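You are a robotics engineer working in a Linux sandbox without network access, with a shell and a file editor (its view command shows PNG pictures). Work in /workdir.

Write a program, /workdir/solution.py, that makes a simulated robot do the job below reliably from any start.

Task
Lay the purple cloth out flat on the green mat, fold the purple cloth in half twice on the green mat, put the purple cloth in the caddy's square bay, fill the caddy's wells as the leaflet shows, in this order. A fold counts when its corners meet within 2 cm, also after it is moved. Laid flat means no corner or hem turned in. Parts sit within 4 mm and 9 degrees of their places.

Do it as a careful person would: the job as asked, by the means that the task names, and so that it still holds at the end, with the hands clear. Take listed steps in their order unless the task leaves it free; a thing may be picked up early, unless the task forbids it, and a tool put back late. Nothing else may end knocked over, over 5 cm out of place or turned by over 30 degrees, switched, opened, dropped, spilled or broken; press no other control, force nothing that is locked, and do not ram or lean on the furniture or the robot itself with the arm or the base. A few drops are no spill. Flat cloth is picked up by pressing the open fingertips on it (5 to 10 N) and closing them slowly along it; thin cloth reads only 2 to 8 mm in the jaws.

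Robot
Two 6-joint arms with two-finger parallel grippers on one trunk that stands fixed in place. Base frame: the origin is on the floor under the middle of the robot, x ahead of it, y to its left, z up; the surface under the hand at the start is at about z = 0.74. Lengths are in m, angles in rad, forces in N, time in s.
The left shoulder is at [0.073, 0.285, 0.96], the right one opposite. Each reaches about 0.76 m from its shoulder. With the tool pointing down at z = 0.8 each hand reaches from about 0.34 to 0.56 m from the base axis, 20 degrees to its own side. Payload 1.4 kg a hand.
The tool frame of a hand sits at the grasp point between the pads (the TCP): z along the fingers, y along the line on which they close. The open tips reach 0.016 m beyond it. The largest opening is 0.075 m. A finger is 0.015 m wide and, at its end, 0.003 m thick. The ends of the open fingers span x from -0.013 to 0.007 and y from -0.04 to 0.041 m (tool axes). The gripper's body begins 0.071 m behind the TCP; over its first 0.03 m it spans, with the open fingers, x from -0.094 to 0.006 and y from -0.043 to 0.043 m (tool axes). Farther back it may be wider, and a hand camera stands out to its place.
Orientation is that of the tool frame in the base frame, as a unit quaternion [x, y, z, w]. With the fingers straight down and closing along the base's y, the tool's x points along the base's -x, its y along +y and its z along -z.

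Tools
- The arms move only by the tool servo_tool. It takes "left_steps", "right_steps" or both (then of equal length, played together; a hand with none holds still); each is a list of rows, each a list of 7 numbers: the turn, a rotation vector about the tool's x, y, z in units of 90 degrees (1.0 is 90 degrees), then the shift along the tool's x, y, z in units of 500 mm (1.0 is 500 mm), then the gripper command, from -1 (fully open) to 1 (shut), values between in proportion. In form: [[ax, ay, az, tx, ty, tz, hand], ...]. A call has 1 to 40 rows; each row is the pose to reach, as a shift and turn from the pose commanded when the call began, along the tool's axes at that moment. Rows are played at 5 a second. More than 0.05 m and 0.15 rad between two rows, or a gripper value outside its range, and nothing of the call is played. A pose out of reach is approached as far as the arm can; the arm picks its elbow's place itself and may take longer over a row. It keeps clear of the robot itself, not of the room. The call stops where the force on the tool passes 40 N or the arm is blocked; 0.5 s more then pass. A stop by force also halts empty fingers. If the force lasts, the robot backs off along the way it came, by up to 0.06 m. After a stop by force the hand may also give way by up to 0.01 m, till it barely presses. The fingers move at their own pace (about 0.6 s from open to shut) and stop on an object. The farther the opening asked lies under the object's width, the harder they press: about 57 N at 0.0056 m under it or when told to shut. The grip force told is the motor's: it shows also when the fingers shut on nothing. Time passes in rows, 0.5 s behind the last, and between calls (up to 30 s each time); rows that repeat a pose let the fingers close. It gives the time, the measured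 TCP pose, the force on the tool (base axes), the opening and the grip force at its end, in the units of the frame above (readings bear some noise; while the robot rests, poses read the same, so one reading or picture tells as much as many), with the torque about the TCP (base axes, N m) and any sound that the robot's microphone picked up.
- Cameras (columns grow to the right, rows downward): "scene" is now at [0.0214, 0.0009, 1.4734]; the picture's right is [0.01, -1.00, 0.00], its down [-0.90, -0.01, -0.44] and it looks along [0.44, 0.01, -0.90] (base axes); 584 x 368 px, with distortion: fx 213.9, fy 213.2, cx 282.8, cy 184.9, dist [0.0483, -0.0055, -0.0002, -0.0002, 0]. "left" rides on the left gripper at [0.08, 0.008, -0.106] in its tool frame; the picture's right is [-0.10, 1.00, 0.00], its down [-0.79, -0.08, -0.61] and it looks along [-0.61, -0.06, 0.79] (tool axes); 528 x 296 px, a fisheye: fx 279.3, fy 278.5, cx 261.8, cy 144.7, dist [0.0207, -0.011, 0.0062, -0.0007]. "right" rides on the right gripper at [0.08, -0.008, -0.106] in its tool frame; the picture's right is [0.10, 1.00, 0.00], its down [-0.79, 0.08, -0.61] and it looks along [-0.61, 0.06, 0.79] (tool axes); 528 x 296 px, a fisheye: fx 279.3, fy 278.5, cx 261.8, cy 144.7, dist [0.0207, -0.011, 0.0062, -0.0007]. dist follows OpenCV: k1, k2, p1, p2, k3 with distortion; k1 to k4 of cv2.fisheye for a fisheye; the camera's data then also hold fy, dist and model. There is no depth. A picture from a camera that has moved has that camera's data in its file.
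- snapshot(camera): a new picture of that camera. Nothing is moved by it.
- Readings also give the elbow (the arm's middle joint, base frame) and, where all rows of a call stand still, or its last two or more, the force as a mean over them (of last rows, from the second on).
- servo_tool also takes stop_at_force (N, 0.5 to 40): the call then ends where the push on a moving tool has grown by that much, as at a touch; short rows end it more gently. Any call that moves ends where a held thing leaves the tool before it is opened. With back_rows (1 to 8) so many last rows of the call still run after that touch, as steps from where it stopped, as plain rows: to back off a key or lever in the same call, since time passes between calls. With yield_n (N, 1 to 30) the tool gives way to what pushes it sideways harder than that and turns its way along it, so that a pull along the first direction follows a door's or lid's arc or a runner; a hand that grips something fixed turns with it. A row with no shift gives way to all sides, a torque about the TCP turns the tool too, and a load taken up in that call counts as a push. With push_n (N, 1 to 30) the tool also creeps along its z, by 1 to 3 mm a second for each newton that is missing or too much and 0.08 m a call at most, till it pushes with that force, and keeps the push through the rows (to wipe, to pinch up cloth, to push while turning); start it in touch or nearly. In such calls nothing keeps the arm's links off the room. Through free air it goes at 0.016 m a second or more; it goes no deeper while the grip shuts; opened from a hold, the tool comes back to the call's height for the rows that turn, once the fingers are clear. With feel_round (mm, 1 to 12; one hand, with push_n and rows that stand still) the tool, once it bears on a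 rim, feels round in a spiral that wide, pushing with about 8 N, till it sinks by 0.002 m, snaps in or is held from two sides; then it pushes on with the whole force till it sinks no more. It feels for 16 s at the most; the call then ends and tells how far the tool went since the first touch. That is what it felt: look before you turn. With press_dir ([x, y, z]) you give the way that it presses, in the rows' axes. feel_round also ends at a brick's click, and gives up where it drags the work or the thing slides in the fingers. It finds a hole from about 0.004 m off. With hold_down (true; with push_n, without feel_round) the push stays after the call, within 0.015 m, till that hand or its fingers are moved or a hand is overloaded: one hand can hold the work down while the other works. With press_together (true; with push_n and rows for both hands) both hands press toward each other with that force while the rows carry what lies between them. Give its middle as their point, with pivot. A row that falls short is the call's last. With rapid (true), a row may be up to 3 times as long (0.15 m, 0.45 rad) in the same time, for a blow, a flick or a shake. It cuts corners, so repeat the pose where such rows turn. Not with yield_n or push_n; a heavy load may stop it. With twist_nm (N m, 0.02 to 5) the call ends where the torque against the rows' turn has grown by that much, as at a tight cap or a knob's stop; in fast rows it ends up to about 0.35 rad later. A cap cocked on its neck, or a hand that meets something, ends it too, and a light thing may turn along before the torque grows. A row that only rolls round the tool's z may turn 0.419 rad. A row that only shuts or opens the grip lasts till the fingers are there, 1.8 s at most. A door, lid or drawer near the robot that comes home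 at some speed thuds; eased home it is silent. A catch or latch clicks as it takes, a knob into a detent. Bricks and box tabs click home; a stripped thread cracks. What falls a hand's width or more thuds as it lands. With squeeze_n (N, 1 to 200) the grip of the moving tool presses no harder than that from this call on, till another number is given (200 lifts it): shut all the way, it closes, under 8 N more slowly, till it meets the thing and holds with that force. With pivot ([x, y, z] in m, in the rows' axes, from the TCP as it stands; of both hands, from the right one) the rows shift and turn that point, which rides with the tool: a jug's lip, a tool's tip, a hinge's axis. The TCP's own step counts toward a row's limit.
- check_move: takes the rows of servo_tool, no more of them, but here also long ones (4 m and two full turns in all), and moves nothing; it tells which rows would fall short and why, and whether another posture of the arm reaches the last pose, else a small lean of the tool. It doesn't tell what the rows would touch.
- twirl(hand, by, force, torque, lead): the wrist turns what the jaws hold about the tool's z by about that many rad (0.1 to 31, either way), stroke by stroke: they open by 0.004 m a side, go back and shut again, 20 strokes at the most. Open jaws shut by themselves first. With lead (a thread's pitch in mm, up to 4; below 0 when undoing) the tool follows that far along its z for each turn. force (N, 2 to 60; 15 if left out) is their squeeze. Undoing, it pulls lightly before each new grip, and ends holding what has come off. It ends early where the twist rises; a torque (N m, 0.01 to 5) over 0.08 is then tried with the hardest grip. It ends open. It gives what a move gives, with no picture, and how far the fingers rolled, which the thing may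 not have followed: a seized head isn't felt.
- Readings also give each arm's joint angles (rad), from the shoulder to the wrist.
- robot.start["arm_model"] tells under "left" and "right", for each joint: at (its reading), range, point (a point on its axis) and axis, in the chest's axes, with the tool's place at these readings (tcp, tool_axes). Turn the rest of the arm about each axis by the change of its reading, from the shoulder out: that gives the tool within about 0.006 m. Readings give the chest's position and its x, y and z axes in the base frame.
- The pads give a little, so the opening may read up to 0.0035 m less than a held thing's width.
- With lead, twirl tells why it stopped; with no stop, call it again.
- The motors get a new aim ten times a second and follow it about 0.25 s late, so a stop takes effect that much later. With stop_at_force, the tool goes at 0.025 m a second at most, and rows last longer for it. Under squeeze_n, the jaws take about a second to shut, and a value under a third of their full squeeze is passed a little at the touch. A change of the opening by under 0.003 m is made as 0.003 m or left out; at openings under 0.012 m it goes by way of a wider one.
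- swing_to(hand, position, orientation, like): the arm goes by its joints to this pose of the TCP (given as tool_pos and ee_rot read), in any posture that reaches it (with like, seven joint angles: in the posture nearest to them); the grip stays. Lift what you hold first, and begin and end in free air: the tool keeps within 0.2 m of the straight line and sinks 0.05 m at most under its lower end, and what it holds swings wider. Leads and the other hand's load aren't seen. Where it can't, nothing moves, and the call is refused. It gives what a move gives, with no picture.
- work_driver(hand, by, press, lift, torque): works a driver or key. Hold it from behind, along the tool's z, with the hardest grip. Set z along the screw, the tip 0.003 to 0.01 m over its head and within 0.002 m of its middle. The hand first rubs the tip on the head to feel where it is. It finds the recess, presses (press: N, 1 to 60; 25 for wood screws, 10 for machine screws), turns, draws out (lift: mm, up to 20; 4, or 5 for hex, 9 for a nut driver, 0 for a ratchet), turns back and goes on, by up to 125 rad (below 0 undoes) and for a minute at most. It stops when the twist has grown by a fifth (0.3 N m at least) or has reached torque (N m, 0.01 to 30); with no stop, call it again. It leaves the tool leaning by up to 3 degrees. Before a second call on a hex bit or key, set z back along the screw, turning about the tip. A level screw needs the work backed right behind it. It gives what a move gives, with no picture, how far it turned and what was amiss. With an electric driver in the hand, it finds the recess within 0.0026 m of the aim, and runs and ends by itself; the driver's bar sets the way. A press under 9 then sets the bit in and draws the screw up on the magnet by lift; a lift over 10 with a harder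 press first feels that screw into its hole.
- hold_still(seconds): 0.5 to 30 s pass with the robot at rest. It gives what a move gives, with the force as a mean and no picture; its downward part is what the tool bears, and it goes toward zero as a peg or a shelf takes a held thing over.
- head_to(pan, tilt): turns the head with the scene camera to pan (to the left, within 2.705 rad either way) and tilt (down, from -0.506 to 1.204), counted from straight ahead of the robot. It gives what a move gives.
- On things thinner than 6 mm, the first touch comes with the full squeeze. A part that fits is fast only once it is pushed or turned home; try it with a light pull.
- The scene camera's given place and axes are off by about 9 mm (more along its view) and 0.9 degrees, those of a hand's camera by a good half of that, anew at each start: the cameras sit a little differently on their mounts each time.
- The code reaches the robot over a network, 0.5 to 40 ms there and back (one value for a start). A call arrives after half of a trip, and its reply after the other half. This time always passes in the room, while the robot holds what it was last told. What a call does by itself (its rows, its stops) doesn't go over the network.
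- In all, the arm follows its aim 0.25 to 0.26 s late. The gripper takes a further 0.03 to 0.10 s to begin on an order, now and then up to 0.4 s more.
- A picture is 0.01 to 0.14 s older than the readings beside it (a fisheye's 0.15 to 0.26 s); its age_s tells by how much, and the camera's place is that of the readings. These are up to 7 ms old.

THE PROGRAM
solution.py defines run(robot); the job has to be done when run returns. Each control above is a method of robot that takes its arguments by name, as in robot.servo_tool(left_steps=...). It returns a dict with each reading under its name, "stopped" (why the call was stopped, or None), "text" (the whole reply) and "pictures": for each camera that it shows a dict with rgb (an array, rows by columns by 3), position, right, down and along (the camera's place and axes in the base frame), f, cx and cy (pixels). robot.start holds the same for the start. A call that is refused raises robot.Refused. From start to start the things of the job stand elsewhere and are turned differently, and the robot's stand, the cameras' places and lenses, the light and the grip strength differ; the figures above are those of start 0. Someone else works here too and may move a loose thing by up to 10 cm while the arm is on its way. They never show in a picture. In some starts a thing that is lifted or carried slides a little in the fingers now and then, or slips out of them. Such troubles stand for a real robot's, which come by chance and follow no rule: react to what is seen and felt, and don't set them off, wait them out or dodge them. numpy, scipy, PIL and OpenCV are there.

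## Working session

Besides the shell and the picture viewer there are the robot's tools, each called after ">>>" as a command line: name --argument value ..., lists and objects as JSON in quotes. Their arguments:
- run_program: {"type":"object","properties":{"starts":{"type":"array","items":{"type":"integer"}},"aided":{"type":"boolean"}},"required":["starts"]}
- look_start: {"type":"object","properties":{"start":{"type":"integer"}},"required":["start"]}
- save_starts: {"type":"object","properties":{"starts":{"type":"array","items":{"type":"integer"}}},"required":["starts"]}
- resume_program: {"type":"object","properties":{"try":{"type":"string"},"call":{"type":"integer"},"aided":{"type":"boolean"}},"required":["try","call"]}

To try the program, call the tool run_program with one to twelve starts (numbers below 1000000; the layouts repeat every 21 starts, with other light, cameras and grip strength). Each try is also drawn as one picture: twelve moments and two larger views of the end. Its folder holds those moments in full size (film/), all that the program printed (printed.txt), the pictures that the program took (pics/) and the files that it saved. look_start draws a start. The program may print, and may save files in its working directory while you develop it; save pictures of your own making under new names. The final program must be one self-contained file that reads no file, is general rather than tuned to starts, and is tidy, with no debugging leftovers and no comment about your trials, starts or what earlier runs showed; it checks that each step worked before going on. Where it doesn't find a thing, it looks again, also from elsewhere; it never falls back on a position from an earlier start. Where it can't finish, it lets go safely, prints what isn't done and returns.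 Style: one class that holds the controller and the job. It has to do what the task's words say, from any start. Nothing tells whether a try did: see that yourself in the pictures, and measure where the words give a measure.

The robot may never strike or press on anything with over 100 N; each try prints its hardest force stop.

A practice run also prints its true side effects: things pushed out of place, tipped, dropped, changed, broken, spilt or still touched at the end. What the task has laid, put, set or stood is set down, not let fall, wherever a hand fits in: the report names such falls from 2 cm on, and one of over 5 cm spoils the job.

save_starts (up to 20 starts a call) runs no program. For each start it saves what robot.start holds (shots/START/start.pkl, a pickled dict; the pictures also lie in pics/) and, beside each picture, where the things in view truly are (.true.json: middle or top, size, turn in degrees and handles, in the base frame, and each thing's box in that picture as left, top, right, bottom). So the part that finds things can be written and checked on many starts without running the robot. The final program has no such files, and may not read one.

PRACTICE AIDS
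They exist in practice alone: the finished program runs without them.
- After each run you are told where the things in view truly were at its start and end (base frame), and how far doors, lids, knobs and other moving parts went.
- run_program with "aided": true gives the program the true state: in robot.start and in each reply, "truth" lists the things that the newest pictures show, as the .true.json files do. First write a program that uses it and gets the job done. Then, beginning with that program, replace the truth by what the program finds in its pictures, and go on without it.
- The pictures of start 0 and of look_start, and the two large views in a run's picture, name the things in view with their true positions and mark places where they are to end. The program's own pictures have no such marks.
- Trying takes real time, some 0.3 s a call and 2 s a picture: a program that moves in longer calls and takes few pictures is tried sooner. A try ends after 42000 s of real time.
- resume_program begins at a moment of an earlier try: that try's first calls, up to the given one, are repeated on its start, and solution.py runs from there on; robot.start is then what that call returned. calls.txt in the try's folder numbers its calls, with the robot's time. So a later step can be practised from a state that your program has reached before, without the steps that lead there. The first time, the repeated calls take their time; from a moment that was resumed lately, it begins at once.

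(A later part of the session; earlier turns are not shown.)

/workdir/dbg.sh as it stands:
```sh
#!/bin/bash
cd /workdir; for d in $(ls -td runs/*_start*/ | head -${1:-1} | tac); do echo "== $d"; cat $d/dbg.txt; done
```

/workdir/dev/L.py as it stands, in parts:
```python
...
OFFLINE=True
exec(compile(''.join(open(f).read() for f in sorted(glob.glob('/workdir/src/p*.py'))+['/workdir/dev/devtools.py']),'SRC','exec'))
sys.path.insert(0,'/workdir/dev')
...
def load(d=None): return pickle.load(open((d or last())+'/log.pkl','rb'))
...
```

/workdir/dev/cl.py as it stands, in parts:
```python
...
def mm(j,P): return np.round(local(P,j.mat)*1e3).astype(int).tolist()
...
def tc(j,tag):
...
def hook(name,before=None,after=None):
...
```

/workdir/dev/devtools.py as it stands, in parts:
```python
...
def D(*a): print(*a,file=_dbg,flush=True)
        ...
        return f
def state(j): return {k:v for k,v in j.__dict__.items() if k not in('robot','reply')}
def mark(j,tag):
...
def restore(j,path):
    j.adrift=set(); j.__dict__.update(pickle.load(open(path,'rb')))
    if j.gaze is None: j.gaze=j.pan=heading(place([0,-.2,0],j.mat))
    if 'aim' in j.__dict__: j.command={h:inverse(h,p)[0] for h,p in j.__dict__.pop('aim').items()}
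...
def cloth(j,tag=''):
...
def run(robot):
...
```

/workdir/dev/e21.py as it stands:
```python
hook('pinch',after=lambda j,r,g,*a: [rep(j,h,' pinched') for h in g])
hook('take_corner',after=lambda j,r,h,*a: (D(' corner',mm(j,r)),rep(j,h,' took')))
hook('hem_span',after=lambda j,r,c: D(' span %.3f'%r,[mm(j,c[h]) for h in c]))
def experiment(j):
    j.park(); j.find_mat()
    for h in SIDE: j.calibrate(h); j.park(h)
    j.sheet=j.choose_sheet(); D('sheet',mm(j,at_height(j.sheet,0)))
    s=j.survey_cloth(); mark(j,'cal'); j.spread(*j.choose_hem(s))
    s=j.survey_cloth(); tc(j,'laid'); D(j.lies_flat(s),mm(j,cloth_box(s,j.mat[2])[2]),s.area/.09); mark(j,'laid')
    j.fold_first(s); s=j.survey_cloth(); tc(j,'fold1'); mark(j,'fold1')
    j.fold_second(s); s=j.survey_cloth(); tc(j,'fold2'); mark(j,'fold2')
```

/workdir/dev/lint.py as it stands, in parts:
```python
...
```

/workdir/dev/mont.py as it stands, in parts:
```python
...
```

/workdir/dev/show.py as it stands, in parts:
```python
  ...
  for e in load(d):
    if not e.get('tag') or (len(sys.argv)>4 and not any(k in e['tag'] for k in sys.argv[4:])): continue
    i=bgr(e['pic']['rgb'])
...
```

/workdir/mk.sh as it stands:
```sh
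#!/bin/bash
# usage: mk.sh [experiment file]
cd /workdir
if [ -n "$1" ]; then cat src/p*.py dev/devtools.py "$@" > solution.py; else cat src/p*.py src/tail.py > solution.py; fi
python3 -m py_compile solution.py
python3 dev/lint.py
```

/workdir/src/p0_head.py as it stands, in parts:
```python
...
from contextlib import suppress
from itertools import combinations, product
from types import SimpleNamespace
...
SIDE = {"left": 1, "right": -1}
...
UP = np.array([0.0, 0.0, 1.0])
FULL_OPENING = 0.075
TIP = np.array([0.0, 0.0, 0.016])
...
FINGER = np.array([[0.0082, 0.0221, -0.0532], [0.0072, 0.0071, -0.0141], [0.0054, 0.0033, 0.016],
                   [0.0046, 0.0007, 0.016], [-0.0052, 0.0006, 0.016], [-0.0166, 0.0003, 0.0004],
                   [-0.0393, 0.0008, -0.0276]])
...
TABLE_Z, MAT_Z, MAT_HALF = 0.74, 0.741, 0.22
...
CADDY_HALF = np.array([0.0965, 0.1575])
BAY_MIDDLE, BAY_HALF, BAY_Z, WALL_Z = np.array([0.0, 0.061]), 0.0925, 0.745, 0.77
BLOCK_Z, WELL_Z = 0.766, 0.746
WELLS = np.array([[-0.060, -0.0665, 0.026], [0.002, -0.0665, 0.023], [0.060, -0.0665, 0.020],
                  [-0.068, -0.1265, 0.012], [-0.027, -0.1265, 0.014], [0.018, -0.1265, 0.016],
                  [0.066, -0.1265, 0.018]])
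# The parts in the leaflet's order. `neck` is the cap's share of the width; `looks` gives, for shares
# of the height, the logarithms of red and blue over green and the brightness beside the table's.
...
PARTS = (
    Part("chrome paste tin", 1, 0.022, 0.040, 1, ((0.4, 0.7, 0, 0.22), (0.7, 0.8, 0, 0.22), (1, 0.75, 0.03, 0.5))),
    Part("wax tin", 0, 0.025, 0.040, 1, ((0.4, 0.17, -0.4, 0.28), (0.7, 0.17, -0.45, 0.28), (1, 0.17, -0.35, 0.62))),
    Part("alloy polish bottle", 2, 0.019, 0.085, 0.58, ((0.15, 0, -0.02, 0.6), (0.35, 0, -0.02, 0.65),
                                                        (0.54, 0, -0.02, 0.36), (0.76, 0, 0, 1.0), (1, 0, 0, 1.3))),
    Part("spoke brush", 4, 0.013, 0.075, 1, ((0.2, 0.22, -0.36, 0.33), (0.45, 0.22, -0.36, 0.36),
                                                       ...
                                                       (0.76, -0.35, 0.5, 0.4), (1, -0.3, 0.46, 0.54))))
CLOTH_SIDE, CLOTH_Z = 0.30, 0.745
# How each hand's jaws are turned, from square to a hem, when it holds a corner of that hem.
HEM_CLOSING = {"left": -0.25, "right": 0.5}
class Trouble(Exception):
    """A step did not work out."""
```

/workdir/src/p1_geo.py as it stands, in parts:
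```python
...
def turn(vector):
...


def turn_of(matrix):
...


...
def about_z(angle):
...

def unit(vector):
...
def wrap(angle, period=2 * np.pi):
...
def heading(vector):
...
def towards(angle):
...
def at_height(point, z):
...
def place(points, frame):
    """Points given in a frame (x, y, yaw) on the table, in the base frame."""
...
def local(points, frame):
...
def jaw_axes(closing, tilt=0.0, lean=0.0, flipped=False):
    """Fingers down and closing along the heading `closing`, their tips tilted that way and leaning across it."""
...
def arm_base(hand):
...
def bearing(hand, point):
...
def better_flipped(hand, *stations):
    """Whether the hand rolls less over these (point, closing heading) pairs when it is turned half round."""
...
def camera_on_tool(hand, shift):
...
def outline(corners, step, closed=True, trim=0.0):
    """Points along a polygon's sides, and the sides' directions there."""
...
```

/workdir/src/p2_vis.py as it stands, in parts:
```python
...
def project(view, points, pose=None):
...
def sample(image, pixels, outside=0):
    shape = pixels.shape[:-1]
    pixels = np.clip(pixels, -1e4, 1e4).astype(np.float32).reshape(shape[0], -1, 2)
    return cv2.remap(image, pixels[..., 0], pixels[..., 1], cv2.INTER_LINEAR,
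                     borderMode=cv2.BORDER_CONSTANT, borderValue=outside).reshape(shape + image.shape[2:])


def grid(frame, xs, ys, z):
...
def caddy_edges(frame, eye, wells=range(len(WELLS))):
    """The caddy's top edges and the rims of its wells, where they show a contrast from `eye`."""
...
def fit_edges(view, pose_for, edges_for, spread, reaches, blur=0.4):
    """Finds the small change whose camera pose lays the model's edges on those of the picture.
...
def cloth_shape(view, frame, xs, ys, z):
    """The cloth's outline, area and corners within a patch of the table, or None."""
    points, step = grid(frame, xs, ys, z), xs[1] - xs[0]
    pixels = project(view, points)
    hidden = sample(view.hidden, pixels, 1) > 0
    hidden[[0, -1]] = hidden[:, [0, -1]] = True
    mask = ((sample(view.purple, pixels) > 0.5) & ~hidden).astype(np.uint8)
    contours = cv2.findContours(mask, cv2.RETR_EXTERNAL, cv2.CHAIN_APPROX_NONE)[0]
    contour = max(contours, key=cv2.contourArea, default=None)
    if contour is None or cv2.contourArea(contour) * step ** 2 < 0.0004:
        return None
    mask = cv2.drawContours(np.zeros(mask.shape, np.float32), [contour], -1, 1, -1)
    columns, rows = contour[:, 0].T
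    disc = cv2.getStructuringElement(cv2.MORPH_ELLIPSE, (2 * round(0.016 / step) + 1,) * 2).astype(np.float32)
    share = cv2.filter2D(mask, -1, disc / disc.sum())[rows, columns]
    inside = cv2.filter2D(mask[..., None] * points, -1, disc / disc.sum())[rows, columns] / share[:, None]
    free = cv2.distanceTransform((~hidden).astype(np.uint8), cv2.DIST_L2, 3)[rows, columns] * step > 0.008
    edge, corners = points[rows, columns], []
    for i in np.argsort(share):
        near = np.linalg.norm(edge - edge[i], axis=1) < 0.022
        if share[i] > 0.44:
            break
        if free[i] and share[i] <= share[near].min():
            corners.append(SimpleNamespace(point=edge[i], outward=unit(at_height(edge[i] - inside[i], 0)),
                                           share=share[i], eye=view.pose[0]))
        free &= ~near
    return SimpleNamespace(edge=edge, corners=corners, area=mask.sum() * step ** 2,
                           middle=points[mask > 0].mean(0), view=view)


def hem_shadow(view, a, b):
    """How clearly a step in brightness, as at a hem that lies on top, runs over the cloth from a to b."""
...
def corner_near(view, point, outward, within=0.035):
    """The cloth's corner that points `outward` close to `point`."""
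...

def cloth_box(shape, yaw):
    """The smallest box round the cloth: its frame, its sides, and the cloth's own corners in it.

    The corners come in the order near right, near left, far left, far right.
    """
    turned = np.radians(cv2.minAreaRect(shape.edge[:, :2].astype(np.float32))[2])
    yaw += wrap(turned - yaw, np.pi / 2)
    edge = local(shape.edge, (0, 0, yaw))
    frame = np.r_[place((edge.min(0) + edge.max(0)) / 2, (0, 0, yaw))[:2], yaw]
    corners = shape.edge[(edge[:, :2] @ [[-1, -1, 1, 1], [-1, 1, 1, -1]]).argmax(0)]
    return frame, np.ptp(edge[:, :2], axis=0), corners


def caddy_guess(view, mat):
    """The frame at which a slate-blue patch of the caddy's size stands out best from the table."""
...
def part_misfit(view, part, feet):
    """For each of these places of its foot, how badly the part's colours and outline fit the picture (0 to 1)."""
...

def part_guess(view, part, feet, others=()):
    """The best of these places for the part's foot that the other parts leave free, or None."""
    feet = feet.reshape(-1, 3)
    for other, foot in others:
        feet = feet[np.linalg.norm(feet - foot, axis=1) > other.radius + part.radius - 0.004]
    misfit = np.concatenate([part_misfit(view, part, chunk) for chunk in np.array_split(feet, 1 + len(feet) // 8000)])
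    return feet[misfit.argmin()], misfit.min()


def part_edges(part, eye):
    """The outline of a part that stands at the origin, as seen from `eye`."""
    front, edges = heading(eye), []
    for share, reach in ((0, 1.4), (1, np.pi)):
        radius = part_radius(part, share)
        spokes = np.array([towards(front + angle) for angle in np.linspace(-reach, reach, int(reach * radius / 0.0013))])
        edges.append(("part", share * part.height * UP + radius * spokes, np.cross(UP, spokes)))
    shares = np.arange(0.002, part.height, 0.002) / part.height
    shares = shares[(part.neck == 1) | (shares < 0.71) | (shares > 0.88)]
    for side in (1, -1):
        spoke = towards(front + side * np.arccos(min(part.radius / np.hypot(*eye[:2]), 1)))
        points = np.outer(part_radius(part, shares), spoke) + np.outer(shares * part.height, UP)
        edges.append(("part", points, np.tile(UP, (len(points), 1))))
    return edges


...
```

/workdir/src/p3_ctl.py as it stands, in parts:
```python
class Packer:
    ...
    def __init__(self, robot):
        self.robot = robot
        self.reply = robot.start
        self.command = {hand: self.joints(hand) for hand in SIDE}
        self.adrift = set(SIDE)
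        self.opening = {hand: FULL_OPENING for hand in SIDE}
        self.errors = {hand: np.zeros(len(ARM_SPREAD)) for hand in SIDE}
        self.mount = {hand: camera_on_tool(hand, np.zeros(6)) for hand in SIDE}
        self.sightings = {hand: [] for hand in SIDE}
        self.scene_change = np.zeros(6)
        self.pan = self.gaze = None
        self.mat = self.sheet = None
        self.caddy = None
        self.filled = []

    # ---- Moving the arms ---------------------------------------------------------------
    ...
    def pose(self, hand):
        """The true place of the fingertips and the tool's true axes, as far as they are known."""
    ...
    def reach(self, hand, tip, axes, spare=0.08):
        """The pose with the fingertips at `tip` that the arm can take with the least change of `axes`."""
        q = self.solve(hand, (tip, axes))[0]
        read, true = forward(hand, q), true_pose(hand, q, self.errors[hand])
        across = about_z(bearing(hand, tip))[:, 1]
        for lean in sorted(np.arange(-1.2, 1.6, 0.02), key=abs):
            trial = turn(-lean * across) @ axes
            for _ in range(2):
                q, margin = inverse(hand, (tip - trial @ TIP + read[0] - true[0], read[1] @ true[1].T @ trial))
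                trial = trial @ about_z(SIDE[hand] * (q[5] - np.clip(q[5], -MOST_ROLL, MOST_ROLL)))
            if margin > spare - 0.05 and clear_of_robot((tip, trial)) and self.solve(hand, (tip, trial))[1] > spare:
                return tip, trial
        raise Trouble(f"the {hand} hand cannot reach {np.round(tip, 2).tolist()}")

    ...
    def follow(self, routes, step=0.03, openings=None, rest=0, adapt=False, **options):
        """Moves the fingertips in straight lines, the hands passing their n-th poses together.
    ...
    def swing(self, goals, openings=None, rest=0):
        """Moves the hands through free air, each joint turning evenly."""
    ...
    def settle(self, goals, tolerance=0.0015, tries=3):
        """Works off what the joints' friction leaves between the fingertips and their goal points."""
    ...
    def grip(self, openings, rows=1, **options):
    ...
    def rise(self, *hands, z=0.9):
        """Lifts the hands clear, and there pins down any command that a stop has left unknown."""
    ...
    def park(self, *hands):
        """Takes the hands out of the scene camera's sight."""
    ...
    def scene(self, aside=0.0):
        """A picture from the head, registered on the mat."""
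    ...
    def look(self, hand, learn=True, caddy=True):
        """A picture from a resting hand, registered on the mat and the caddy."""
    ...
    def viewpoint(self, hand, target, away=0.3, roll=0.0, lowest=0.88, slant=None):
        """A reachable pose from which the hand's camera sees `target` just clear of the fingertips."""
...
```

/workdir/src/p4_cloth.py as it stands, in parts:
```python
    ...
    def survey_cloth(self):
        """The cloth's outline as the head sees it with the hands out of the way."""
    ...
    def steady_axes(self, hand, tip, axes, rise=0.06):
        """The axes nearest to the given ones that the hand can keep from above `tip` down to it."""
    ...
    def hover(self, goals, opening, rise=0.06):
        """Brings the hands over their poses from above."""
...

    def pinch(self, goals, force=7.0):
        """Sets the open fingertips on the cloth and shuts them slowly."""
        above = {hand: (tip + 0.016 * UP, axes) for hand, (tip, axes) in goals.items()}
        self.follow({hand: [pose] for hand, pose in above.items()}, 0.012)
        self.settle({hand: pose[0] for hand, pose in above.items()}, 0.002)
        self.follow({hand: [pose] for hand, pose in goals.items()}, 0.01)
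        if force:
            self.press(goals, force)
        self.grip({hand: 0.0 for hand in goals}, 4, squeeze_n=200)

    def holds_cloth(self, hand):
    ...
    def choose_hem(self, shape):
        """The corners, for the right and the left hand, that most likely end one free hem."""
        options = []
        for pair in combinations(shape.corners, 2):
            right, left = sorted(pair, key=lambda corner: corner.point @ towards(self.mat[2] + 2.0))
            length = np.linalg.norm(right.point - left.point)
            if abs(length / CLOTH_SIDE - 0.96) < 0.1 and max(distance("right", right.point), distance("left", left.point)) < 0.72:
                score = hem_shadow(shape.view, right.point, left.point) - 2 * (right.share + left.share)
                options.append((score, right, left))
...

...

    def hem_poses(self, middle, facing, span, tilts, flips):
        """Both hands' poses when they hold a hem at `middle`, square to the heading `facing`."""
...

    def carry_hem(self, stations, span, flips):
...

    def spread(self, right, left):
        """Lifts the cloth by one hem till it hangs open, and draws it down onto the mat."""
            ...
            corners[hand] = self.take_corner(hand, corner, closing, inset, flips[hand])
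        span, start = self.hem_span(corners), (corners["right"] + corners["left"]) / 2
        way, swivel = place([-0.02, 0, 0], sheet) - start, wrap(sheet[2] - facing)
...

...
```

```bash
cd /workdir; cat >> src/p1_geo.py <<'E'


@lru_cache(maxsize=64)
def hand_points(opening):
    """Points on the fingers, and on the rest of the hand with its camera, counted from the fingertips."""
    finger = outline(np.r_[FINGER, [[-0.06, 0.015, -0.06]]], 0.005)[0] + [0, opening / 2, 0]
    body = [outline([[x, -0.048, z], [x, 0.048, z], [back, 0.048, z], [back, -0.048, z]], 0.012)[0]
            for x, back, z in ((0.008, -0.094, -0.069), (-0.025, -0.06, -0.069), (0.01, -0.094, -0.1),
                               (0.01, -0.09, -0.135), (0, -0.085, -0.17), (0, -0.085, -0.21))]
    eye, lens = camera_on_tool("right", np.zeros(6))
    body += [outline([[-0.024, -0.022, z], [0.024, -0.022, z], [0.024, 0.022, z], [-0.024, 0.022, z]], 0.01)[0] @ lens.T + eye
             for z in (0.0, -0.015, -0.03)]
    return np.r_[finger, finger * [1, -1, 1]] - TIP, np.concatenate(body) - TIP


def gap_to_box(points, low, high):
    beyond = np.maximum(low - points, points - high)
    return np.linalg.norm(np.maximum(beyond, 0), axis=-1) + np.minimum(beyond.max(-1), 0)


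def gap_to_part(points, part, foot):
    offset = points - foot
    spots = np.stack([np.hypot(offset[..., 0], offset[..., 1]), offset[..., 2]], -1)
    return np.minimum(gap_to_box(spots, [-1, -1], [part.radius, 0.78 * part.height]),
                      gap_to_box(spots, [-1, -1], [part.radius * part.neck, part.height]))
E
cat > src/p3z_world.py <<'E'

    # ---- The things on the table -------------------------------------------------------
    def fit_caddy(self, view, spread, reaches):
        """Moves the caddy's frame onto its edges in a picture. Gives the number of edge points that agree."""
        frame, given = self.caddy, view.pose
        wells = [i for i in range(len(WELLS)) if i not in self.filled]

        def pose_for(change):
            return place(local(given[0], frame + change), frame), about_z(-change[2]) @ given[1]

        change, _, count = fit_edges(view, pose_for, lambda eye, reach: caddy_edges(frame, eye, wells),
                                     np.array([spread, spread, 6 * spread]), reaches)
        if count >= 20:
            self.caddy = frame + change
            self.feet.update({part: self.well(part) for part in PARTS if part.well in self.filled})
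        return count

    def well(self, part):
        return place(at_height(WELLS[part.well], WELL_Z), self.caddy)

    def survey_table(self):
        """Finds the caddy and the loose parts from the head."""
        self.park()
        for aside in (0.0, -0.5, 0.4):
            view = self.scene(aside)
            self.caddy = caddy_guess(view, self.mat)
            if self.caddy is not None:
                self.fit_caddy(view, 0.005, (3, 2.5, 2.5))
                self.find_parts([view])
                return view
        raise Trouble("the caddy is not to be seen")

    def find_parts(self, views):
        """Gives each loose part the place at which it fits all these pictures best, the clearest part first."""
        feet = grid(self.mat, np.arange(-0.32, 0.2, 0.004), np.arange(-0.8, 0.22, 0.004), TABLE_Z).reshape(-1, 3)
        inside = local(feet, self.caddy)
        feet = feet[(inside[:, 0] < -CADDY_HALF[0]) | (np.abs(inside[:, 1]) > CADDY_HALF[1] + 0.15 * (inside[:, 0] > 0.12))]
        misfits = {part: np.mean([part_misfit(view, part, feet) for view in views], 0)
                   for part in PARTS if part.well not in self.filled}
        while misfits:
            part = min(misfits, key=lambda part: misfits[part].min())
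            self.feet[part] = feet[misfits.pop(part).argmin()]
            for other, misfit in misfits.items():
                misfit[np.linalg.norm(feet - self.feet[part], axis=1) < part.radius + other.radius - 0.004] = 1

    def clearance(self, pose, opening, without=None):
        """How far the fingers, and how far the rest of the hand, stay from the things on the table."""
        gaps = []
        for points, fingers in zip(hand_points(round(opening, 3)), (True, False)):
            points = pose[0] + points @ pose[1].T
            inside = local(points, self.caddy)
            top = [CADDY_HALF[0], BAY_MIDDLE[1] - BAY_HALF, BLOCK_Z] if fingers else [*CADDY_HALF, WALL_Z]
            gap = [gap_to_box(inside, [*-CADDY_HALF, 0], top), points[:, 2] - TABLE_Z + fingers,
                   gap_to_box(inside - np.outer(inside[:, 2] - TABLE_Z, [0.35, 0, 0]), *LEAFLET_ROOM)]
            gap += [gap_to_part(points, part, foot) for part, foot in self.feet.items() if not (fingers and part is without)]
            gaps.append(np.min(gap))
        return gaps
E
python3 - <<'E'
s=open('/workdir/src/p0_head.py').read()
s=s.replace("from itertools","from functools import lru_cache\nfrom itertools")
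s=s.replace("# The parts in the leaflet","# The hands keep out of the room behind the caddy, where the leaflet leans.\nLEAFLET_ROOM = ([0.135, -0.3, 0], [1, 0.3, 1.02])\n# The parts in the leaflet")
open('/workdir/src/p0_head.py','w').write(s)
s=open('/workdir/src/p3_ctl.py').read()
s=s.replace("        self.filled = []\n","        self.feet = {}\n        self.filled = []\n")
open('/workdir/src/p3_ctl.py','w').write(s)
s=open('/workdir/src/p2_vis.py').read()
i=s.index('def part_guess'); k=s.index('def part_edges'); s=s[:i]+s[k:]
s=s.replace('''    pixels = np.clip(pixels, -1e4, 1e4).astype(np.float32).reshape(shape[0], -1, 2)
    return cv2.remap(image, pixels[..., 0], pixels[..., 1], cv2.INTER_LINEAR,
                     borderMode=cv2.BORDER_CONSTANT, borderValue=outside).reshape(shape + image.shape[2:])''','''    count = pixels.size // 2
    rows = np.resize(np.clip(pixels, -1e4, 1e4).astype(np.float32), (count // 512 + 1, 512, 2))
    values = cv2.remap(image, rows, None, cv2.INTER_LINEAR, borderMode=cv2.BORDER_CONSTANT, borderValue=outside)
    return values.reshape((-1,) + image.shape[2:])[:count].reshape(shape + image.shape[2:])''')
open('/workdir/src/p2_vis.py','w').write(s)
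s=open('/workdir/src/p4_cloth.py').read()
i=s.index('                score = hem_shadow'); k=s.index('    def hem_poses')
s=s[:i]+'''                shadow = hem_shadow(shape.view, right.point, left.point)
                height = RAISED_Z if shadow > 0.28 else CLOTH_Z
                options.append((shadow - 2 * (right.share + left.share),
                                {"right": corner_at(right, height), "left": corner_at(left, height)}))
        return max(options, key=lambda option: option[0])[1] if options else None

    def inspect_corner(self, hand, corner):
        """The corner as the hand sees it from over the cloth, where it stands out against the table."""
        roll = np.clip(wrap(heading(corner.outward) - bearing(hand, corner.point)), -1.4, 1.4)
        self.rise(hand)
        self.swing({hand: self.viewpoint(hand, corner.point, 0.24, roll)}, {hand: FULL_OPENING})
        return corner_near(self.look(hand), corner.point, corner.outward, 0.025).point

    def expect_cloth(self, shape):
        """Makes sure that the cloth shows nowhere but where it lay when `shape` was taken."""
        view = self.scene()
        points = grid((*shape.middle[:2], 0), *[np.arange(-0.3, 0.3, 0.003)] * 2, CLOTH_Z)
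        before, now = (sample(picture.purple, project(picture, points)) for picture in (shape.view, view))
        if (now > 0.5)[cv2.dilate(before, np.ones((5, 5), np.uint8)) == 0].sum() * 0.003 ** 2 > 0.0005:
            raise Trouble("the cloth has been moved")

    def plan_scoop(self, hand, point, inward, flipped):
        """The fingertips' way for slipping one finger under a raised corner, or None if there is no room."""
        options = []
        for swivel, tilt, lean in product((0, -0.25, -0.5, 0.25), (0.7, 0.55), (0, 0.25, -0.25)):
            way, end = towards(inward + swivel), point + 0.022 * towards(inward)
            axes = self.steady_axes(hand, end + 0.012 * way, jaw_axes(inward + swivel, tilt, lean, flipped))
            middle = 0.015 * axes[:, 1] * np.sign(axes[:, 1] @ way)
            poses = [(end - back * way + lift * UP + middle, axes) for back, lift in
                     ((0.036, 0.012), (0.036, -0.014), (0.014, -0.014), (0.01, -0.003), (0, 0.001))]
            room = min(self.clearance(pose, 0.03)[1] for pose in poses[1:3])
            if room > 0.002:
                change = np.linalg.norm(turn_of(axes.T @ jaw_axes(inward, 0.7, 0, flipped)))
                options.append((change + 2 * abs(axes[2, 0]) + 60 * max(0.015 - room, 0), poses))
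        return min(options, key=lambda option: option[0])[1] if options else None

    def take_corner(self, hand, point, inward, closing, flipped, check):
        """Takes hold of a loose corner: from the side if it lies on other layers, else from above."""
        raised = point[2] > CLOTH_Z + 0.005
        poses = self.plan_scoop(hand, point, closing, flipped) if raised and hand == "right" else None
        if poses:
            self.hover({hand: poses[0]}, 0.03, 0.03)
            self.look(hand)
            check()
            self.follow({hand: poses[:1]}, 0.012)
            self.settle({hand: poses[0][0]}, 0.002)
            self.follow({hand: poses[1:]}, 0.006)
            self.grip({hand: 0.0}, 4, squeeze_n=200)
        else:
            tip = at_height(point + (0.012 if raised else 0.017) * towards(inward), max(point[2] - 0.016, MAT_Z))
            goal = {hand: (tip, self.steady_axes(hand, tip, jaw_axes(closing, 0, 0, flipped)))}
            self.hover(goal, 0.04)
            self.look(hand)
            check()
            self.pinch(goal, 0 if raised else 7.0, 0.028 if raised else 0.016)
        if not self.holds_cloth(hand):
            raise Trouble(f"the {hand} hand missed its corner of the cloth")

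'''+s[k:]
i=s.index('    def spread'); k=s.index('        span, start = self.hem_span')
s=s[:i]+'''    def spread(self, shape, hem):
        """Lifts the cloth by one hem till it hangs open, and draws it down onto the mat."""
        corners = {"left": self.inspect_corner("left", hem["left"])}
        self.park("left")
        corners["right"] = self.inspect_corner("right", hem["right"])
        facing, sheet, flips = heading(corners["left"] - corners["right"]) - np.pi / 2, self.sheet, {}
        for hand, inward, closing in (("right", 0.7, 0.5), ("left", -1.2, 0.2)):
            end = place([-0.13, 0.14 * SIDE[hand], 0], sheet)
            flips[hand] = better_flipped(hand, (corners[hand], facing + closing), (end, sheet[2] + HEM_CLOSING[hand]))
            self.take_corner(hand, corners[hand], facing + inward, facing + closing, flips[hand],
                             lambda: self.expect_cloth(shape))
'''+s[k:]
s=s.replace("def pinch(self, goals, force=7.0):","def pinch(self, goals, force=7.0, clear=0.016):").replace("tip + 0.016 * UP","tip + clear * UP")
open('/workdir/src/p4_cloth.py','w').write(s)
s=open('/workdir/src/p2_vis.py').read()
s=s.replace('''def cloth_box(''','''def corner_at(corner, z):
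    """The corner moved along its line of sight to another height."""
    ray = corner.point - corner.eye
    return corner._replace(point=corner.eye + ray * (z - corner.eye[2]) / ray[2])


def cloth_box(''')
s=s.replace('''SimpleNamespace(point=edge[i], outward=unit(at_height(edge[i] - inside[i], 0)),
                                           share=share[i], eye=view.pose[0]))''','''Corner(edge[i], unit(at_height(edge[i] - inside[i], 0)), share[i], view.pose[0]))''')
open('/workdir/src/p2_vis.py','w').write(s)
s=open('/workdir/src/p0_head.py').read()
s=s.replace("CLOTH_SIDE, CLOTH_Z = 0.30, 0.745\n",'''CLOTH_SIDE, CLOTH_Z, RAISED_Z = 0.30, 0.745, 0.763
# A corner of the cloth's outline as seen from `eye`; `share` tells how much of a disc round it is cloth.
Corner = namedtuple("Corner", "point outward share eye")
''')
open('/workdir/src/p0_head.py','w').write(s)
s=open('/workdir/dev/e21.py').read()
s=s.replace("j.spread(*j.choose_hem(s))","j.spread(s,j.choose_hem(s))").replace("j.sheet=j.choose","j.survey_table(); j.sheet=j.choose").replace("lambda j,r,h,*a: (D(' corner',mm(j,r))","lambda j,r,h,p,*a: (D(' corner',mm(j,p))")
open('/workdir/dev/e21.py','w').write(s)
E
./mk.sh dev/cl.py dev/e21.py
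```

```text
(no output)
```

>>> run_program --starts '[3]' --aided true

```text
start 3: the program crashed; ended at 61 s after 39 calls; force stops 0; side effects: none; picture: runs/026_start3/film.png
truly, at the start (base frame, m): purple cloth middle [0.547, 0.027, 0.749], its own corners [[0.631, -0.041, 0.762], [0.375, 0.091, 0.766], [0.43, 0.075, 0.748], [0.718, 0.041, 0.743]], 43% lying open; green mat top [0.633, 0.309, 0.741], turned -97.0 degrees; caddy's square bay top [0.605, -0.17, 0.745], turned -97.0 degrees; wax tin middle [0.457, -0.186, 0.76], turned -97.0 degrees; chrome paste tin middle [0.376, -0.358, 0.76], turned -109.0 degrees; alloy polish bottle middle [0.419, -0.284, 0.782], turned -168.0 degrees; touch-up paint bottle middle [0.451, -0.083, 0.77], turned -45.0 degrees; visor spray bottle middle [0.367, -0.117, 0.785], turned 2.0 degrees; saddle soap bottle middle [0.354, -0.186, 0.78], turned 33.0 degrees; spoke brush middle [0.329, -0.271, 0.777], turned 82.0 degrees; caddy middle [0.598, -0.231, 0.755], turned -97.0 degrees
truly, at the end (base frame, m): purple cloth middle [0.547, 0.027, 0.749], its own corners [[0.631, -0.041, 0.762], [0.375, 0.091, 0.766], [0.43, 0.075, 0.748], [0.718, 0.041, 0.743]], 43% lying open; green mat top [0.633, 0.309, 0.741], turned -97.0 degrees; caddy's square bay top [0.605, -0.17, 0.745], turned -97.0 degrees; wax tin middle [0.457, -0.186, 0.76], turned -97.0 degrees; chrome paste tin middle [0.376, -0.358, 0.76], turned -109.0 degrees; alloy polish bottle middle [0.419, -0.284, 0.782], turned -168.0 degrees; touch-up paint bottle middle [0.451, -0.083, 0.77], turned -45.0 degrees; visor spray bottle middle [0.367, -0.117, 0.785], turned 2.0 degrees; saddle soap bottle middle [0.354, -0.186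, 0.78], turned 33.0 degrees; spoke brush middle [0.329, -0.271, 0.777], turned 82.0 degrees
Traceback (most recent call last):
  File "solution.py", line 1302, in run
    pickle.dump(spy.pics,open('log.pkl','wb')); mark(j,'end'); robot.head_to(pan=2.5,tilt=-.4); robot.snapshot(camera='scene')
                                                ~~~~^^^^^^^^^
  File "solution.py", line 1283, in mark
    pickle.dump(state(j),open(f'state_{tag}.pkl','wb')); D('MARK',tag,j.robot.n,'t',round(j.reply['t']))
    ~~~~~~~~~~~^^^^^^^^^^^^^^^^^^^^^^^^^^^^^^^^^^^^^^^^
_pickle.PicklingError: Can't pickle <class '<run_path>.Part'>: import of module '<run_path>' failed
```

```bash
cd /workdir; ./dbg.sh 1
```

```text
== runs/026_start3/
sheet [-48, -48, 0]
EXC PicklingError("Can't pickle <class '<run_path>.Part'>: import of module '<run_path>' failed") ['experiment:1334', 'mark:1283']
```

```bash
cd /workdir; python3 - <<'E'
s=open('/workdir/dev/devtools.py').read()
s=s.replace("def state(j): return {k:v for","def state(j): return {k:({PARTS.index(p):f for p,f in v.items()} if k=='feet' else v) for")
s=s.replace("    if j.gaze is None","    j.feet={PARTS[i]:f for i,f in j.feet.items()}\n    if j.gaze is None")
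open('/workdir/dev/devtools.py','w').write(s)
E
./mk.sh dev/cl.py dev/e21.py
```

```text
(no output)
```

>>> run_program --starts '[3]' --aided true

```text
start 3: the program ran to its end; ended at 192 s after 105 calls; force stops 0; side effects: none; picture: runs/027_start3/film.png
truly, at the start (base frame, m): purple cloth middle [0.547, 0.027, 0.749], its own corners [[0.631, -0.041, 0.762], [0.375, 0.091, 0.766], [0.43, 0.075, 0.748], [0.718, 0.041, 0.743]], 43% lying open; green mat top [0.633, 0.309, 0.741], turned -97.0 degrees; caddy's square bay top [0.605, -0.17, 0.745], turned -97.0 degrees; wax tin middle [0.457, -0.186, 0.76], turned -97.0 degrees; chrome paste tin middle [0.376, -0.358, 0.76], turned -109.0 degrees; alloy polish bottle middle [0.419, -0.284, 0.782], turned -168.0 degrees; touch-up paint bottle middle [0.451, -0.083, 0.77], turned -45.0 degrees; visor spray bottle middle [0.367, -0.117, 0.785], turned 2.0 degrees; saddle soap bottle middle [0.354, -0.186, 0.78], turned 33.0 degrees; spoke brush middle [0.329, -0.271, 0.777], turned 82.0 degrees; caddy middle [0.598, -0.231, 0.755], turned -97.0 degrees
truly, at the end (base frame, m): purple cloth middle [0.548, 0.28, 0.749], its own corners [[0.484, 0.129, 0.751], [0.479, 0.422, 0.748], [0.489, 0.431, 0.745], [0.484, 0.133, 0.745]], 50% lying open; green mat top [0.633, 0.309, 0.741], turned -97.0 degrees; caddy's square bay top [0.605, -0.17, 0.745], turned -97.0 degrees; wax tin middle [0.457, -0.186, 0.76], turned -97.0 degrees; chrome paste tin middle [0.376, -0.358, 0.76], turned -109.0 degrees; alloy polish bottle middle [0.419, -0.284, 0.782], turned -168.0 degrees; touch-up paint bottle middle [0.451, -0.083, 0.77], turned -45.0 degrees; spoke brush middle [0.329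, -0.271, 0.777], turned 82.0 degrees; caddy middle [0.598, -0.231, 0.755], turned -97.0 degrees
```

```bash
cd /workdir; ./dbg.sh 1
```

```text
== runs/027_start3/
sheet [-48, -48, 0]
MARK cal 39 t 61
 corner [39, -346, 763]
 took right tip [40, -314, 774] w 2.9 F [1.0, -0.9, -0.3] y_z 0.73 x_z -0.08 n 55
 pinched left tip [-217, -237, 744] w 7.2 F [-1.7, 0.2, 3.2] y_z 0.00 x_z 0.01 n 65
 corner [-226, -238, 763]
 took left tip [-217, -237, 744] w 7.2 F [-1.7, 0.2, 3.2] y_z 0.00 x_z 0.01 n 65
 span 0.280 [[-226, -238, 763], [39, -346, 763]]
laid [[-211, -191, 744], [-214, 96, 745], [84, 110, 744], [57, -181, 744]] open 0.97 top 0.764
False [[-210, -186, 745], [-212, 92, 745], [82, 108, 745], [78, -172, 745]] 0.942622222222224
MARK laid 72 t 129
 pinched left tip [-190, 83, 744] w 4.0 F [0.0, -1.2, 5.8] y_z -0.05 x_z -0.00 n 87
 pinched right tip [-191, -169, 748] w 3.2 F [0.2, -0.7, 4.8] y_z -0.33 x_z -0.17 n 87
 span 0.265 [[-213, 96, 745], [-210, -190, 745]]
fold1 [[-126, -197, 751], [-167, 94, 748], [-158, 104, 745], [-127, -193, 745]] open 0.5 top 0.766
MARK fold1 99 t 182
EXC Trouble('a corner of the cloth is not where it was expected') ['experiment:1338', 'fold_second:1253', 'corner_near:540']
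MARK end 103 t 190
```

```bash
cd /workdir/dev; python3 - <<'E'
from L import *
print([e.get('tag') for e in load()])
E
python3 show.py - 4 .6 inspect take_corner scene7 scene9 fold_
```

```text
[None, None, None, None, None, None, None, None, None, None, None, None, None, None, 'scene37', 'scene39', 'inspect_corner l42', 'inspect_corner r47', 'take_corner r51', 'scene52', 'take_corner l59', 'scene60', 'scene72', 'fold_first l76', 'fold_first r78', 'fold_first l90', 'fold_first r92', 'scene99', 'fold_second l103']
```

View /workdir/view/a.png

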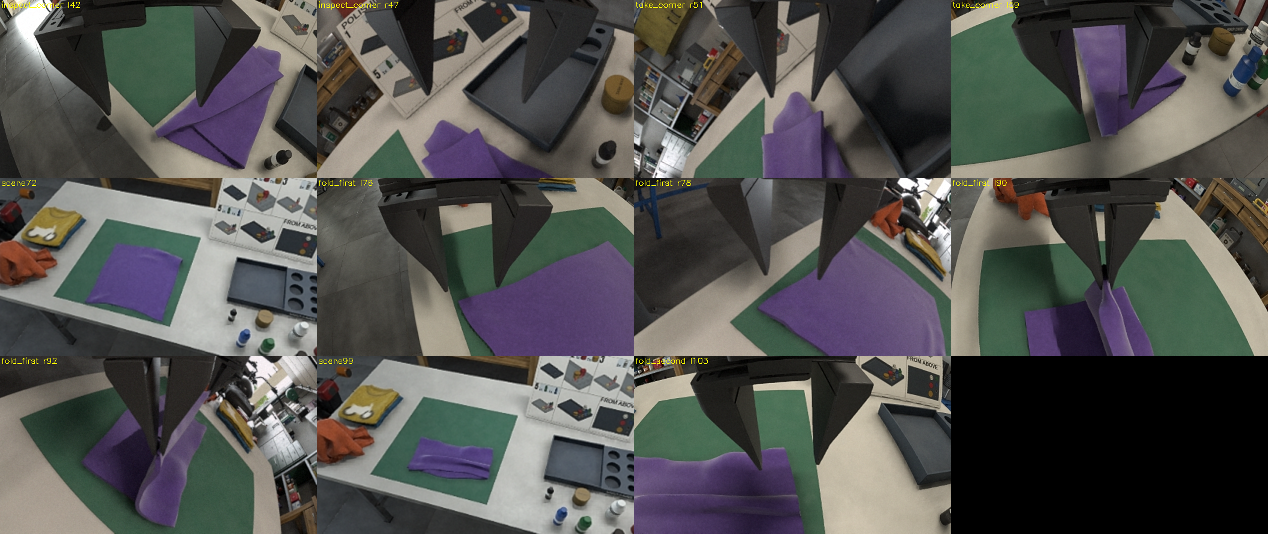

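```bash
cd /workdir; cat > dev/e22.py <<'E'
class Stop(Exception): pass
def experiment(j):
    back(j,'027_start3','cal'); s=j.survey_cloth(); got={}
    def after(j,r,st,span,flips):
        if not got: got.update(span=span+.012,flips=flips); raise Stop
    hook('carry_hem',after=after)
    try: j.spread(s,j.choose_hem(s))
    except Stop: pass
    mark(j,'hang'); D(got); S=j.sheet
    def go(P,ds=0): j.carry_hem([(place([x,y,z],S),S[2],t) for x,y,z,t in P],got['span']+ds,got['flips'])
    old=[(.16,0,1.06,.8),(.02,0,.9,.7),(-.115,0,.77,.5),(-.13,0,.755,.5)]
    arc=[(.17,0,1.06,.8),(.17,0,1.035,.8),(.08,0,.99,.7),(0,0,.92,.6),(-.07,0,.84,.5),(-.13,0,.755,.5)]
    side=[(.2,-.05,1.06,.9),(.2,-.05,1.035,.9),(.1,-.02,.99,.7),(0,0,.91,.6),(-.07,0,.83,.5),(-.13,0,.755,.5)]
    for name,P,cl,ds in (('arc',arc,(0,0),0),('old',old,(-.25,.5),0),('old0',old,(0,0),0),('arc-',arc,(0,0),-.012),('arc+',arc,(0,0),.012),('side',side,(0,0),0)):
        HEM_CLOSING.update(left=cl[0],right=cl[1])
        go([(.0,0,1.06,.5)]+P[:1],ds); j.reply=j.robot.hold_still(seconds=.5); j.scene(); tc(j,name+' hang'); D('  ',[mm(j,j.pose(h)[0]) for h in SIDE])
        go(P[1:],ds); j.scene(); tc(j,name+' laid')
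E
./mk.sh dev/cl.py dev/e22.py
```

```text
(no output)
```

>>> resume_program --try "027_start3" --call 39 --aided true

```text
start 3: the program ran to its end; ended at 115 s after 32 calls; force stops 0; side effects: pk cloth is still touched; picture: runs/028_start3/film.png
truly, at the start (base frame, m): purple cloth middle [0.547, 0.027, 0.749], its own corners [[0.631, -0.041, 0.762], [0.375, 0.091, 0.766], [0.43, 0.075, 0.748], [0.718, 0.041, 0.743]], 43% lying open; green mat top [0.633, 0.309, 0.741], turned -97.0 degrees; caddy's square bay top [0.605, -0.17, 0.745], turned -97.0 degrees; wax tin middle [0.457, -0.186, 0.76], turned -97.0 degrees; chrome paste tin middle [0.376, -0.358, 0.76], turned -109.0 degrees; alloy polish bottle middle [0.419, -0.284, 0.782], turned -168.0 degrees; touch-up paint bottle middle [0.451, -0.083, 0.77], turned -45.0 degrees; visor spray bottle middle [0.367, -0.117, 0.785], turned 2.0 degrees; saddle soap bottle middle [0.354, -0.186, 0.78], turned 33.0 degrees; spoke brush middle [0.329, -0.271, 0.777], turned 82.0 degrees; caddy middle [0.598, -0.231, 0.755], turned -97.0 degrees
truly, at the end (base frame, m): purple cloth middle [0.552, 0.279, 0.93], its own corners [[0.537, 0.125, 1.064], [0.559, 0.409, 1.085], [0.571, 0.432, 0.8], [0.519, 0.139, 0.78]], 12% lying open; green mat top [0.633, 0.309, 0.741], turned -97.0 degrees; caddy's square bay top [0.605, -0.17, 0.745], turned -97.0 degrees; wax tin middle [0.457, -0.186, 0.76], turned -97.0 degrees; chrome paste tin middle [0.376, -0.358, 0.76], turned -109.0 degrees; alloy polish bottle middle [0.419, -0.284, 0.782], turned -168.0 degrees; touch-up paint bottle middle [0.451, -0.083, 0.77], turned -45.0 degrees; visor spray bottle middle [0.367,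 -0.117, 0.785], turned 2.0 degrees; saddle soap bottle middle [0.354, -0.186, 0.78], turned 33.0 degrees; spoke brush middle [0.329, -0.271, 0.777], turned 82.0 degrees
```

```bash
cd /workdir; ./dbg.sh 1; cd dev; python3 - <<'E'
import subprocess
from L import *
T=[e['tag'] for e in load() if e['cam']=='scene'][3:]
subprocess.run(['python3','show.py','-','4','.6']+T[:4]+T[8:12])
E
```

```text
== runs/028_start3/
MARK hang 30 t 112
{'span': np.float64(0.2799078866413397), 'flips': {'right': np.False_, 'left': np.False_}}
EXC Trouble('the right hand cannot reach [0.73, 0.11, 1.06]') ['experiment:1343', 'go:1337', 'carry_hem:1185', 'carry:1069', 'follow:752', 'reach:697']
MARK end 30 t 112
```

View /workdir/view/a.png

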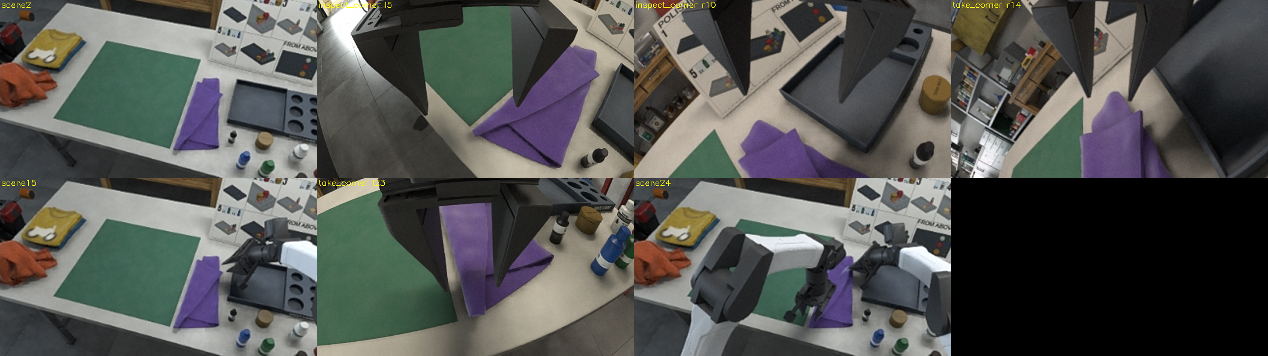

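```bash
cd /workdir; cat > dev/e22.py <<'E'
def experiment(j):
    back(j,'028_start3','hang'); S=j.sheet; fl={'right':0,'left':0}
    def go(P,ds=0): j.carry_hem([(place([x,y,z],S),S[2],t) for x,y,z,t in P],.28+ds,fl)
    def far(y,z):
        for x in np.arange(.21,.1,-.005):
            with suppress(Trouble):
                for h,p in j.hem_poses(place([x,y,z],S),S[2],.29,.9,fl).items(): j.reach(h,*p,.1)
                return (x,y,z,.9)
    old=lambda:[far(0,1.06),(.02,0,.9,.7),(-.115,0,.77,.5),(-.13,0,.755,.5)]
    arc=lambda:[far(0,1.045),(.07,0,.99,.7),(0,0,.92,.6),(-.07,0,.84,.5),(-.13,0,.755,.5)]
    side=lambda:[far(-.04,1.045),(.09,-.02,.99,.7),(0,0,.91,.6),(-.07,0,.83,.5),(-.13,0,.755,.5)]
    for name,P,cl,ds in (('arc',arc,(0,0),0),('old',old,(-.25,.5),0),('old0',old,(0,0),0),('arc-',arc,(0,0),-.012),('arc+',arc,(0,0),.012),('side',side,(0,0),0)):
        HEM_CLOSING.update(left=cl[0],right=cl[1]); P=P()
        go([(.0,0,1.06,.5)]+P[:1],ds); j.reply=j.robot.hold_still(seconds=.5); j.scene(); tc(j,name+' hang'); D('  ',[mm(j,j.pose(h)[0]) for h in SIDE])
        go(P[1:],ds); j.scene(); tc(j,name+' laid')
E
./mk.sh dev/cl.py dev/e22.py; sed -i "s/any(k in e\['tag'\] for k in sys.argv\[4:\])/any(re.search(k,e['tag']) for k in sys.argv[4:])/; s/^from L import \*/from L import *\nimport re/" dev/show.py
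```

```text
(no output)
```

>>> resume_program --try "028_start3" --call 69 --aided true

```text
start 3: the program ran to its end; ended at 115 s after 2 calls; force stops 0; side effects: pk cloth is still touched; picture: runs/029_start3/film.png
truly, at the start (base frame, m): purple cloth middle [0.547, 0.027, 0.749], its own corners [[0.631, -0.041, 0.762], [0.375, 0.091, 0.766], [0.43, 0.075, 0.748], [0.718, 0.041, 0.743]], 43% lying open; green mat top [0.633, 0.309, 0.741], turned -97.0 degrees; caddy's square bay top [0.605, -0.17, 0.745], turned -97.0 degrees; wax tin middle [0.457, -0.186, 0.76], turned -97.0 degrees; chrome paste tin middle [0.376, -0.358, 0.76], turned -109.0 degrees; alloy polish bottle middle [0.419, -0.284, 0.782], turned -168.0 degrees; touch-up paint bottle middle [0.451, -0.083, 0.77], turned -45.0 degrees; visor spray bottle middle [0.367, -0.117, 0.785], turned 2.0 degrees; saddle soap bottle middle [0.354, -0.186, 0.78], turned 33.0 degrees; spoke brush middle [0.329, -0.271, 0.777], turned 82.0 degrees; caddy middle [0.598, -0.231, 0.755], turned -97.0 degrees
truly, at the end (base frame, m): purple cloth middle [0.553, 0.279, 0.93], its own corners [[0.537, 0.125, 1.064], [0.559, 0.409, 1.085], [0.574, 0.43, 0.799], [0.517, 0.14, 0.78]], 12% lying open; caddy's square bay top [0.605, -0.17, 0.745], turned -97.0 degrees; wax tin middle [0.457, -0.186, 0.76], turned -97.0 degrees; chrome paste tin middle [0.376, -0.358, 0.76], turned -109.0 degrees; alloy polish bottle middle [0.419, -0.284, 0.782], turned -168.0 degrees; touch-up paint bottle middle [0.451, -0.083, 0.77], turned -45.0 degrees; visor spray bottle middle [0.367, -0.117, 0.785], turned 2.0 degrees; saddle soap bottle middle [0.354, -0.186, 0.78], turned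 33.0 degrees; spoke brush middle [0.329, -0.271, 0.777], turned 82.0 degrees; orange t-shirt middle [0.537, 0.711, 0.778], its own corners (two of the hem, then the upper outer ends) [[0.464, 0.72, 0.741], [0.536, 0.725, 0.741], [0.579, 0.61, 0.741], [0.497, 0.8, 0.741]], the middle of its top edge [0.614, 0.691, 0.747], 19% lying open
```

```bash
cd /workdir; ./dbg.sh 1; tail -4 runs/028_start3/calls.txt | cut -c1-80
```

```text
== runs/029_start3/
EXC Trouble('the right hand cannot reach [0.71, 0.11, 1.04]') ['experiment:1341', 'go:1330', 'carry_hem:1185', 'carry:1069', 'follow:752', 'reach:697']
MARK end 0 t 112
68 105.6 s servo_tool
69 111.8 s servo_tool
70 114.5 s head_to
71 114.5 s snapshot
```

```bash
cd /workdir; python3 - <<'E'
s=open('/workdir/src/p3_ctl.py').read()
s=s.replace('''        across = about_z(bearing(hand, tip))[:, 1]
        for lean in sorted(np.arange(-1.2, 1.6, 0.02), key=abs):
            trial = turn(-lean * across) @ axes
''','''        across, stretch = towards(bearing(hand, tip) - np.pi / 2), unit(np.cross(axes[:, 2], tip - arm_base(hand)))
        for lean, hinge in product(np.arange(0, 1.5, 0.02), (stretch, -across, across)):
            trial = turn(lean * hinge) @ axes
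''')
open('/workdir/src/p3_ctl.py','w').write(s)
E
./mk.sh dev/cl.py dev/e22.py
```

```text
(no output)
```

>>> resume_program --try "028_start3" --call 69 --aided true

```text
start 3: the program ran to its end; ended at 152 s after 17 calls; force stops 0; side effects: pk cloth is still touched; picture: runs/030_start3/film.png
truly, at the start (base frame, m): purple cloth middle [0.547, 0.027, 0.749], its own corners [[0.631, -0.041, 0.762], [0.375, 0.091, 0.766], [0.43, 0.075, 0.748], [0.718, 0.041, 0.743]], 43% lying open; green mat top [0.633, 0.309, 0.741], turned -97.0 degrees; caddy's square bay top [0.605, -0.17, 0.745], turned -97.0 degrees; wax tin middle [0.457, -0.186, 0.76], turned -97.0 degrees; chrome paste tin middle [0.376, -0.358, 0.76], turned -109.0 degrees; alloy polish bottle middle [0.419, -0.284, 0.782], turned -168.0 degrees; touch-up paint bottle middle [0.451, -0.083, 0.77], turned -45.0 degrees; visor spray bottle middle [0.367, -0.117, 0.785], turned 2.0 degrees; saddle soap bottle middle [0.354, -0.186, 0.78], turned 33.0 degrees; spoke brush middle [0.329, -0.271, 0.777], turned 82.0 degrees; caddy middle [0.598, -0.231, 0.755], turned -97.0 degrees
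truly, at the end (base frame, m): purple cloth middle [0.58, 0.271, 0.746], its own corners [[0.44, 0.141, 0.783], [0.455, 0.423, 0.781], [0.73, 0.409, 0.744], [0.711, 0.108, 0.744]], 95% lying open; green mat top [0.633, 0.309, 0.741], turned -97.0 degrees; caddy's square bay top [0.605, -0.17, 0.745], turned -97.0 degrees; wax tin middle [0.457, -0.186, 0.76], turned -97.0 degrees; chrome paste tin middle [0.376, -0.358, 0.76], turned -109.0 degrees; alloy polish bottle middle [0.419, -0.284, 0.782], turned -168.0 degrees; touch-up paint bottle middle [0.451, -0.083, 0.77], turned -45.0 degrees; visor spray bottle middle [0.367, -0.117, 0.785], turned 2.0 degrees; saddle soap bottle middle [0.354, -0.186, 0.78], turned 33.0 degrees; spoke brush middle [0.329, -0.271, 0.777], turned 82.0 degrees; caddy middle [0.598, -0.231, 0.755], turned -97.0 degrees
```

```bash
cd /workdir; ./dbg.sh 1 | tr -d ,; cd dev; python3 show.py - 4 .6
```

```text
== runs/030_start3/
arc hang [[100 -199 1038] [82 92 1056] [117 107 778] [129 -192 774]] open 0.13 top 1.056
   [[110 87 1037] [110 -185 1037]]
arc laid [[-173 -189 778] [-191 94 781] [84 115 744] [96 -187 744]] open 0.96 top 0.781
old hang [[98 -199 1051] [80 95 1069] [128 111 793] [134 -187 785]] open 0.14 top 1.069
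   [[109 87 1052] [108 -184 1051]]
old laid [[-176 -194 776] [-190 95 780] [84 111 744] [94 -190 744]] open 0.96 top 0.78
old0 hang [[92 -201 1049] [78 91 1070] [97 113 792] [96 -187 782]] open 0.13 top 1.07
   [[107 89 1052] [104 -185 1048]]
old0 laid [[-171 -190 783] [-190 92 781] [84 111 744] [102 -190 744]] open 0.95 top 0.783
EXC Trouble('the right hand cannot reach [0.72 0.11 1.04]') ['experiment:1341' 'go:1330' 'carry_hem:1185' 'carry:1069' 'follow:752' 'reach:697']
MARK end 15 t 149
```

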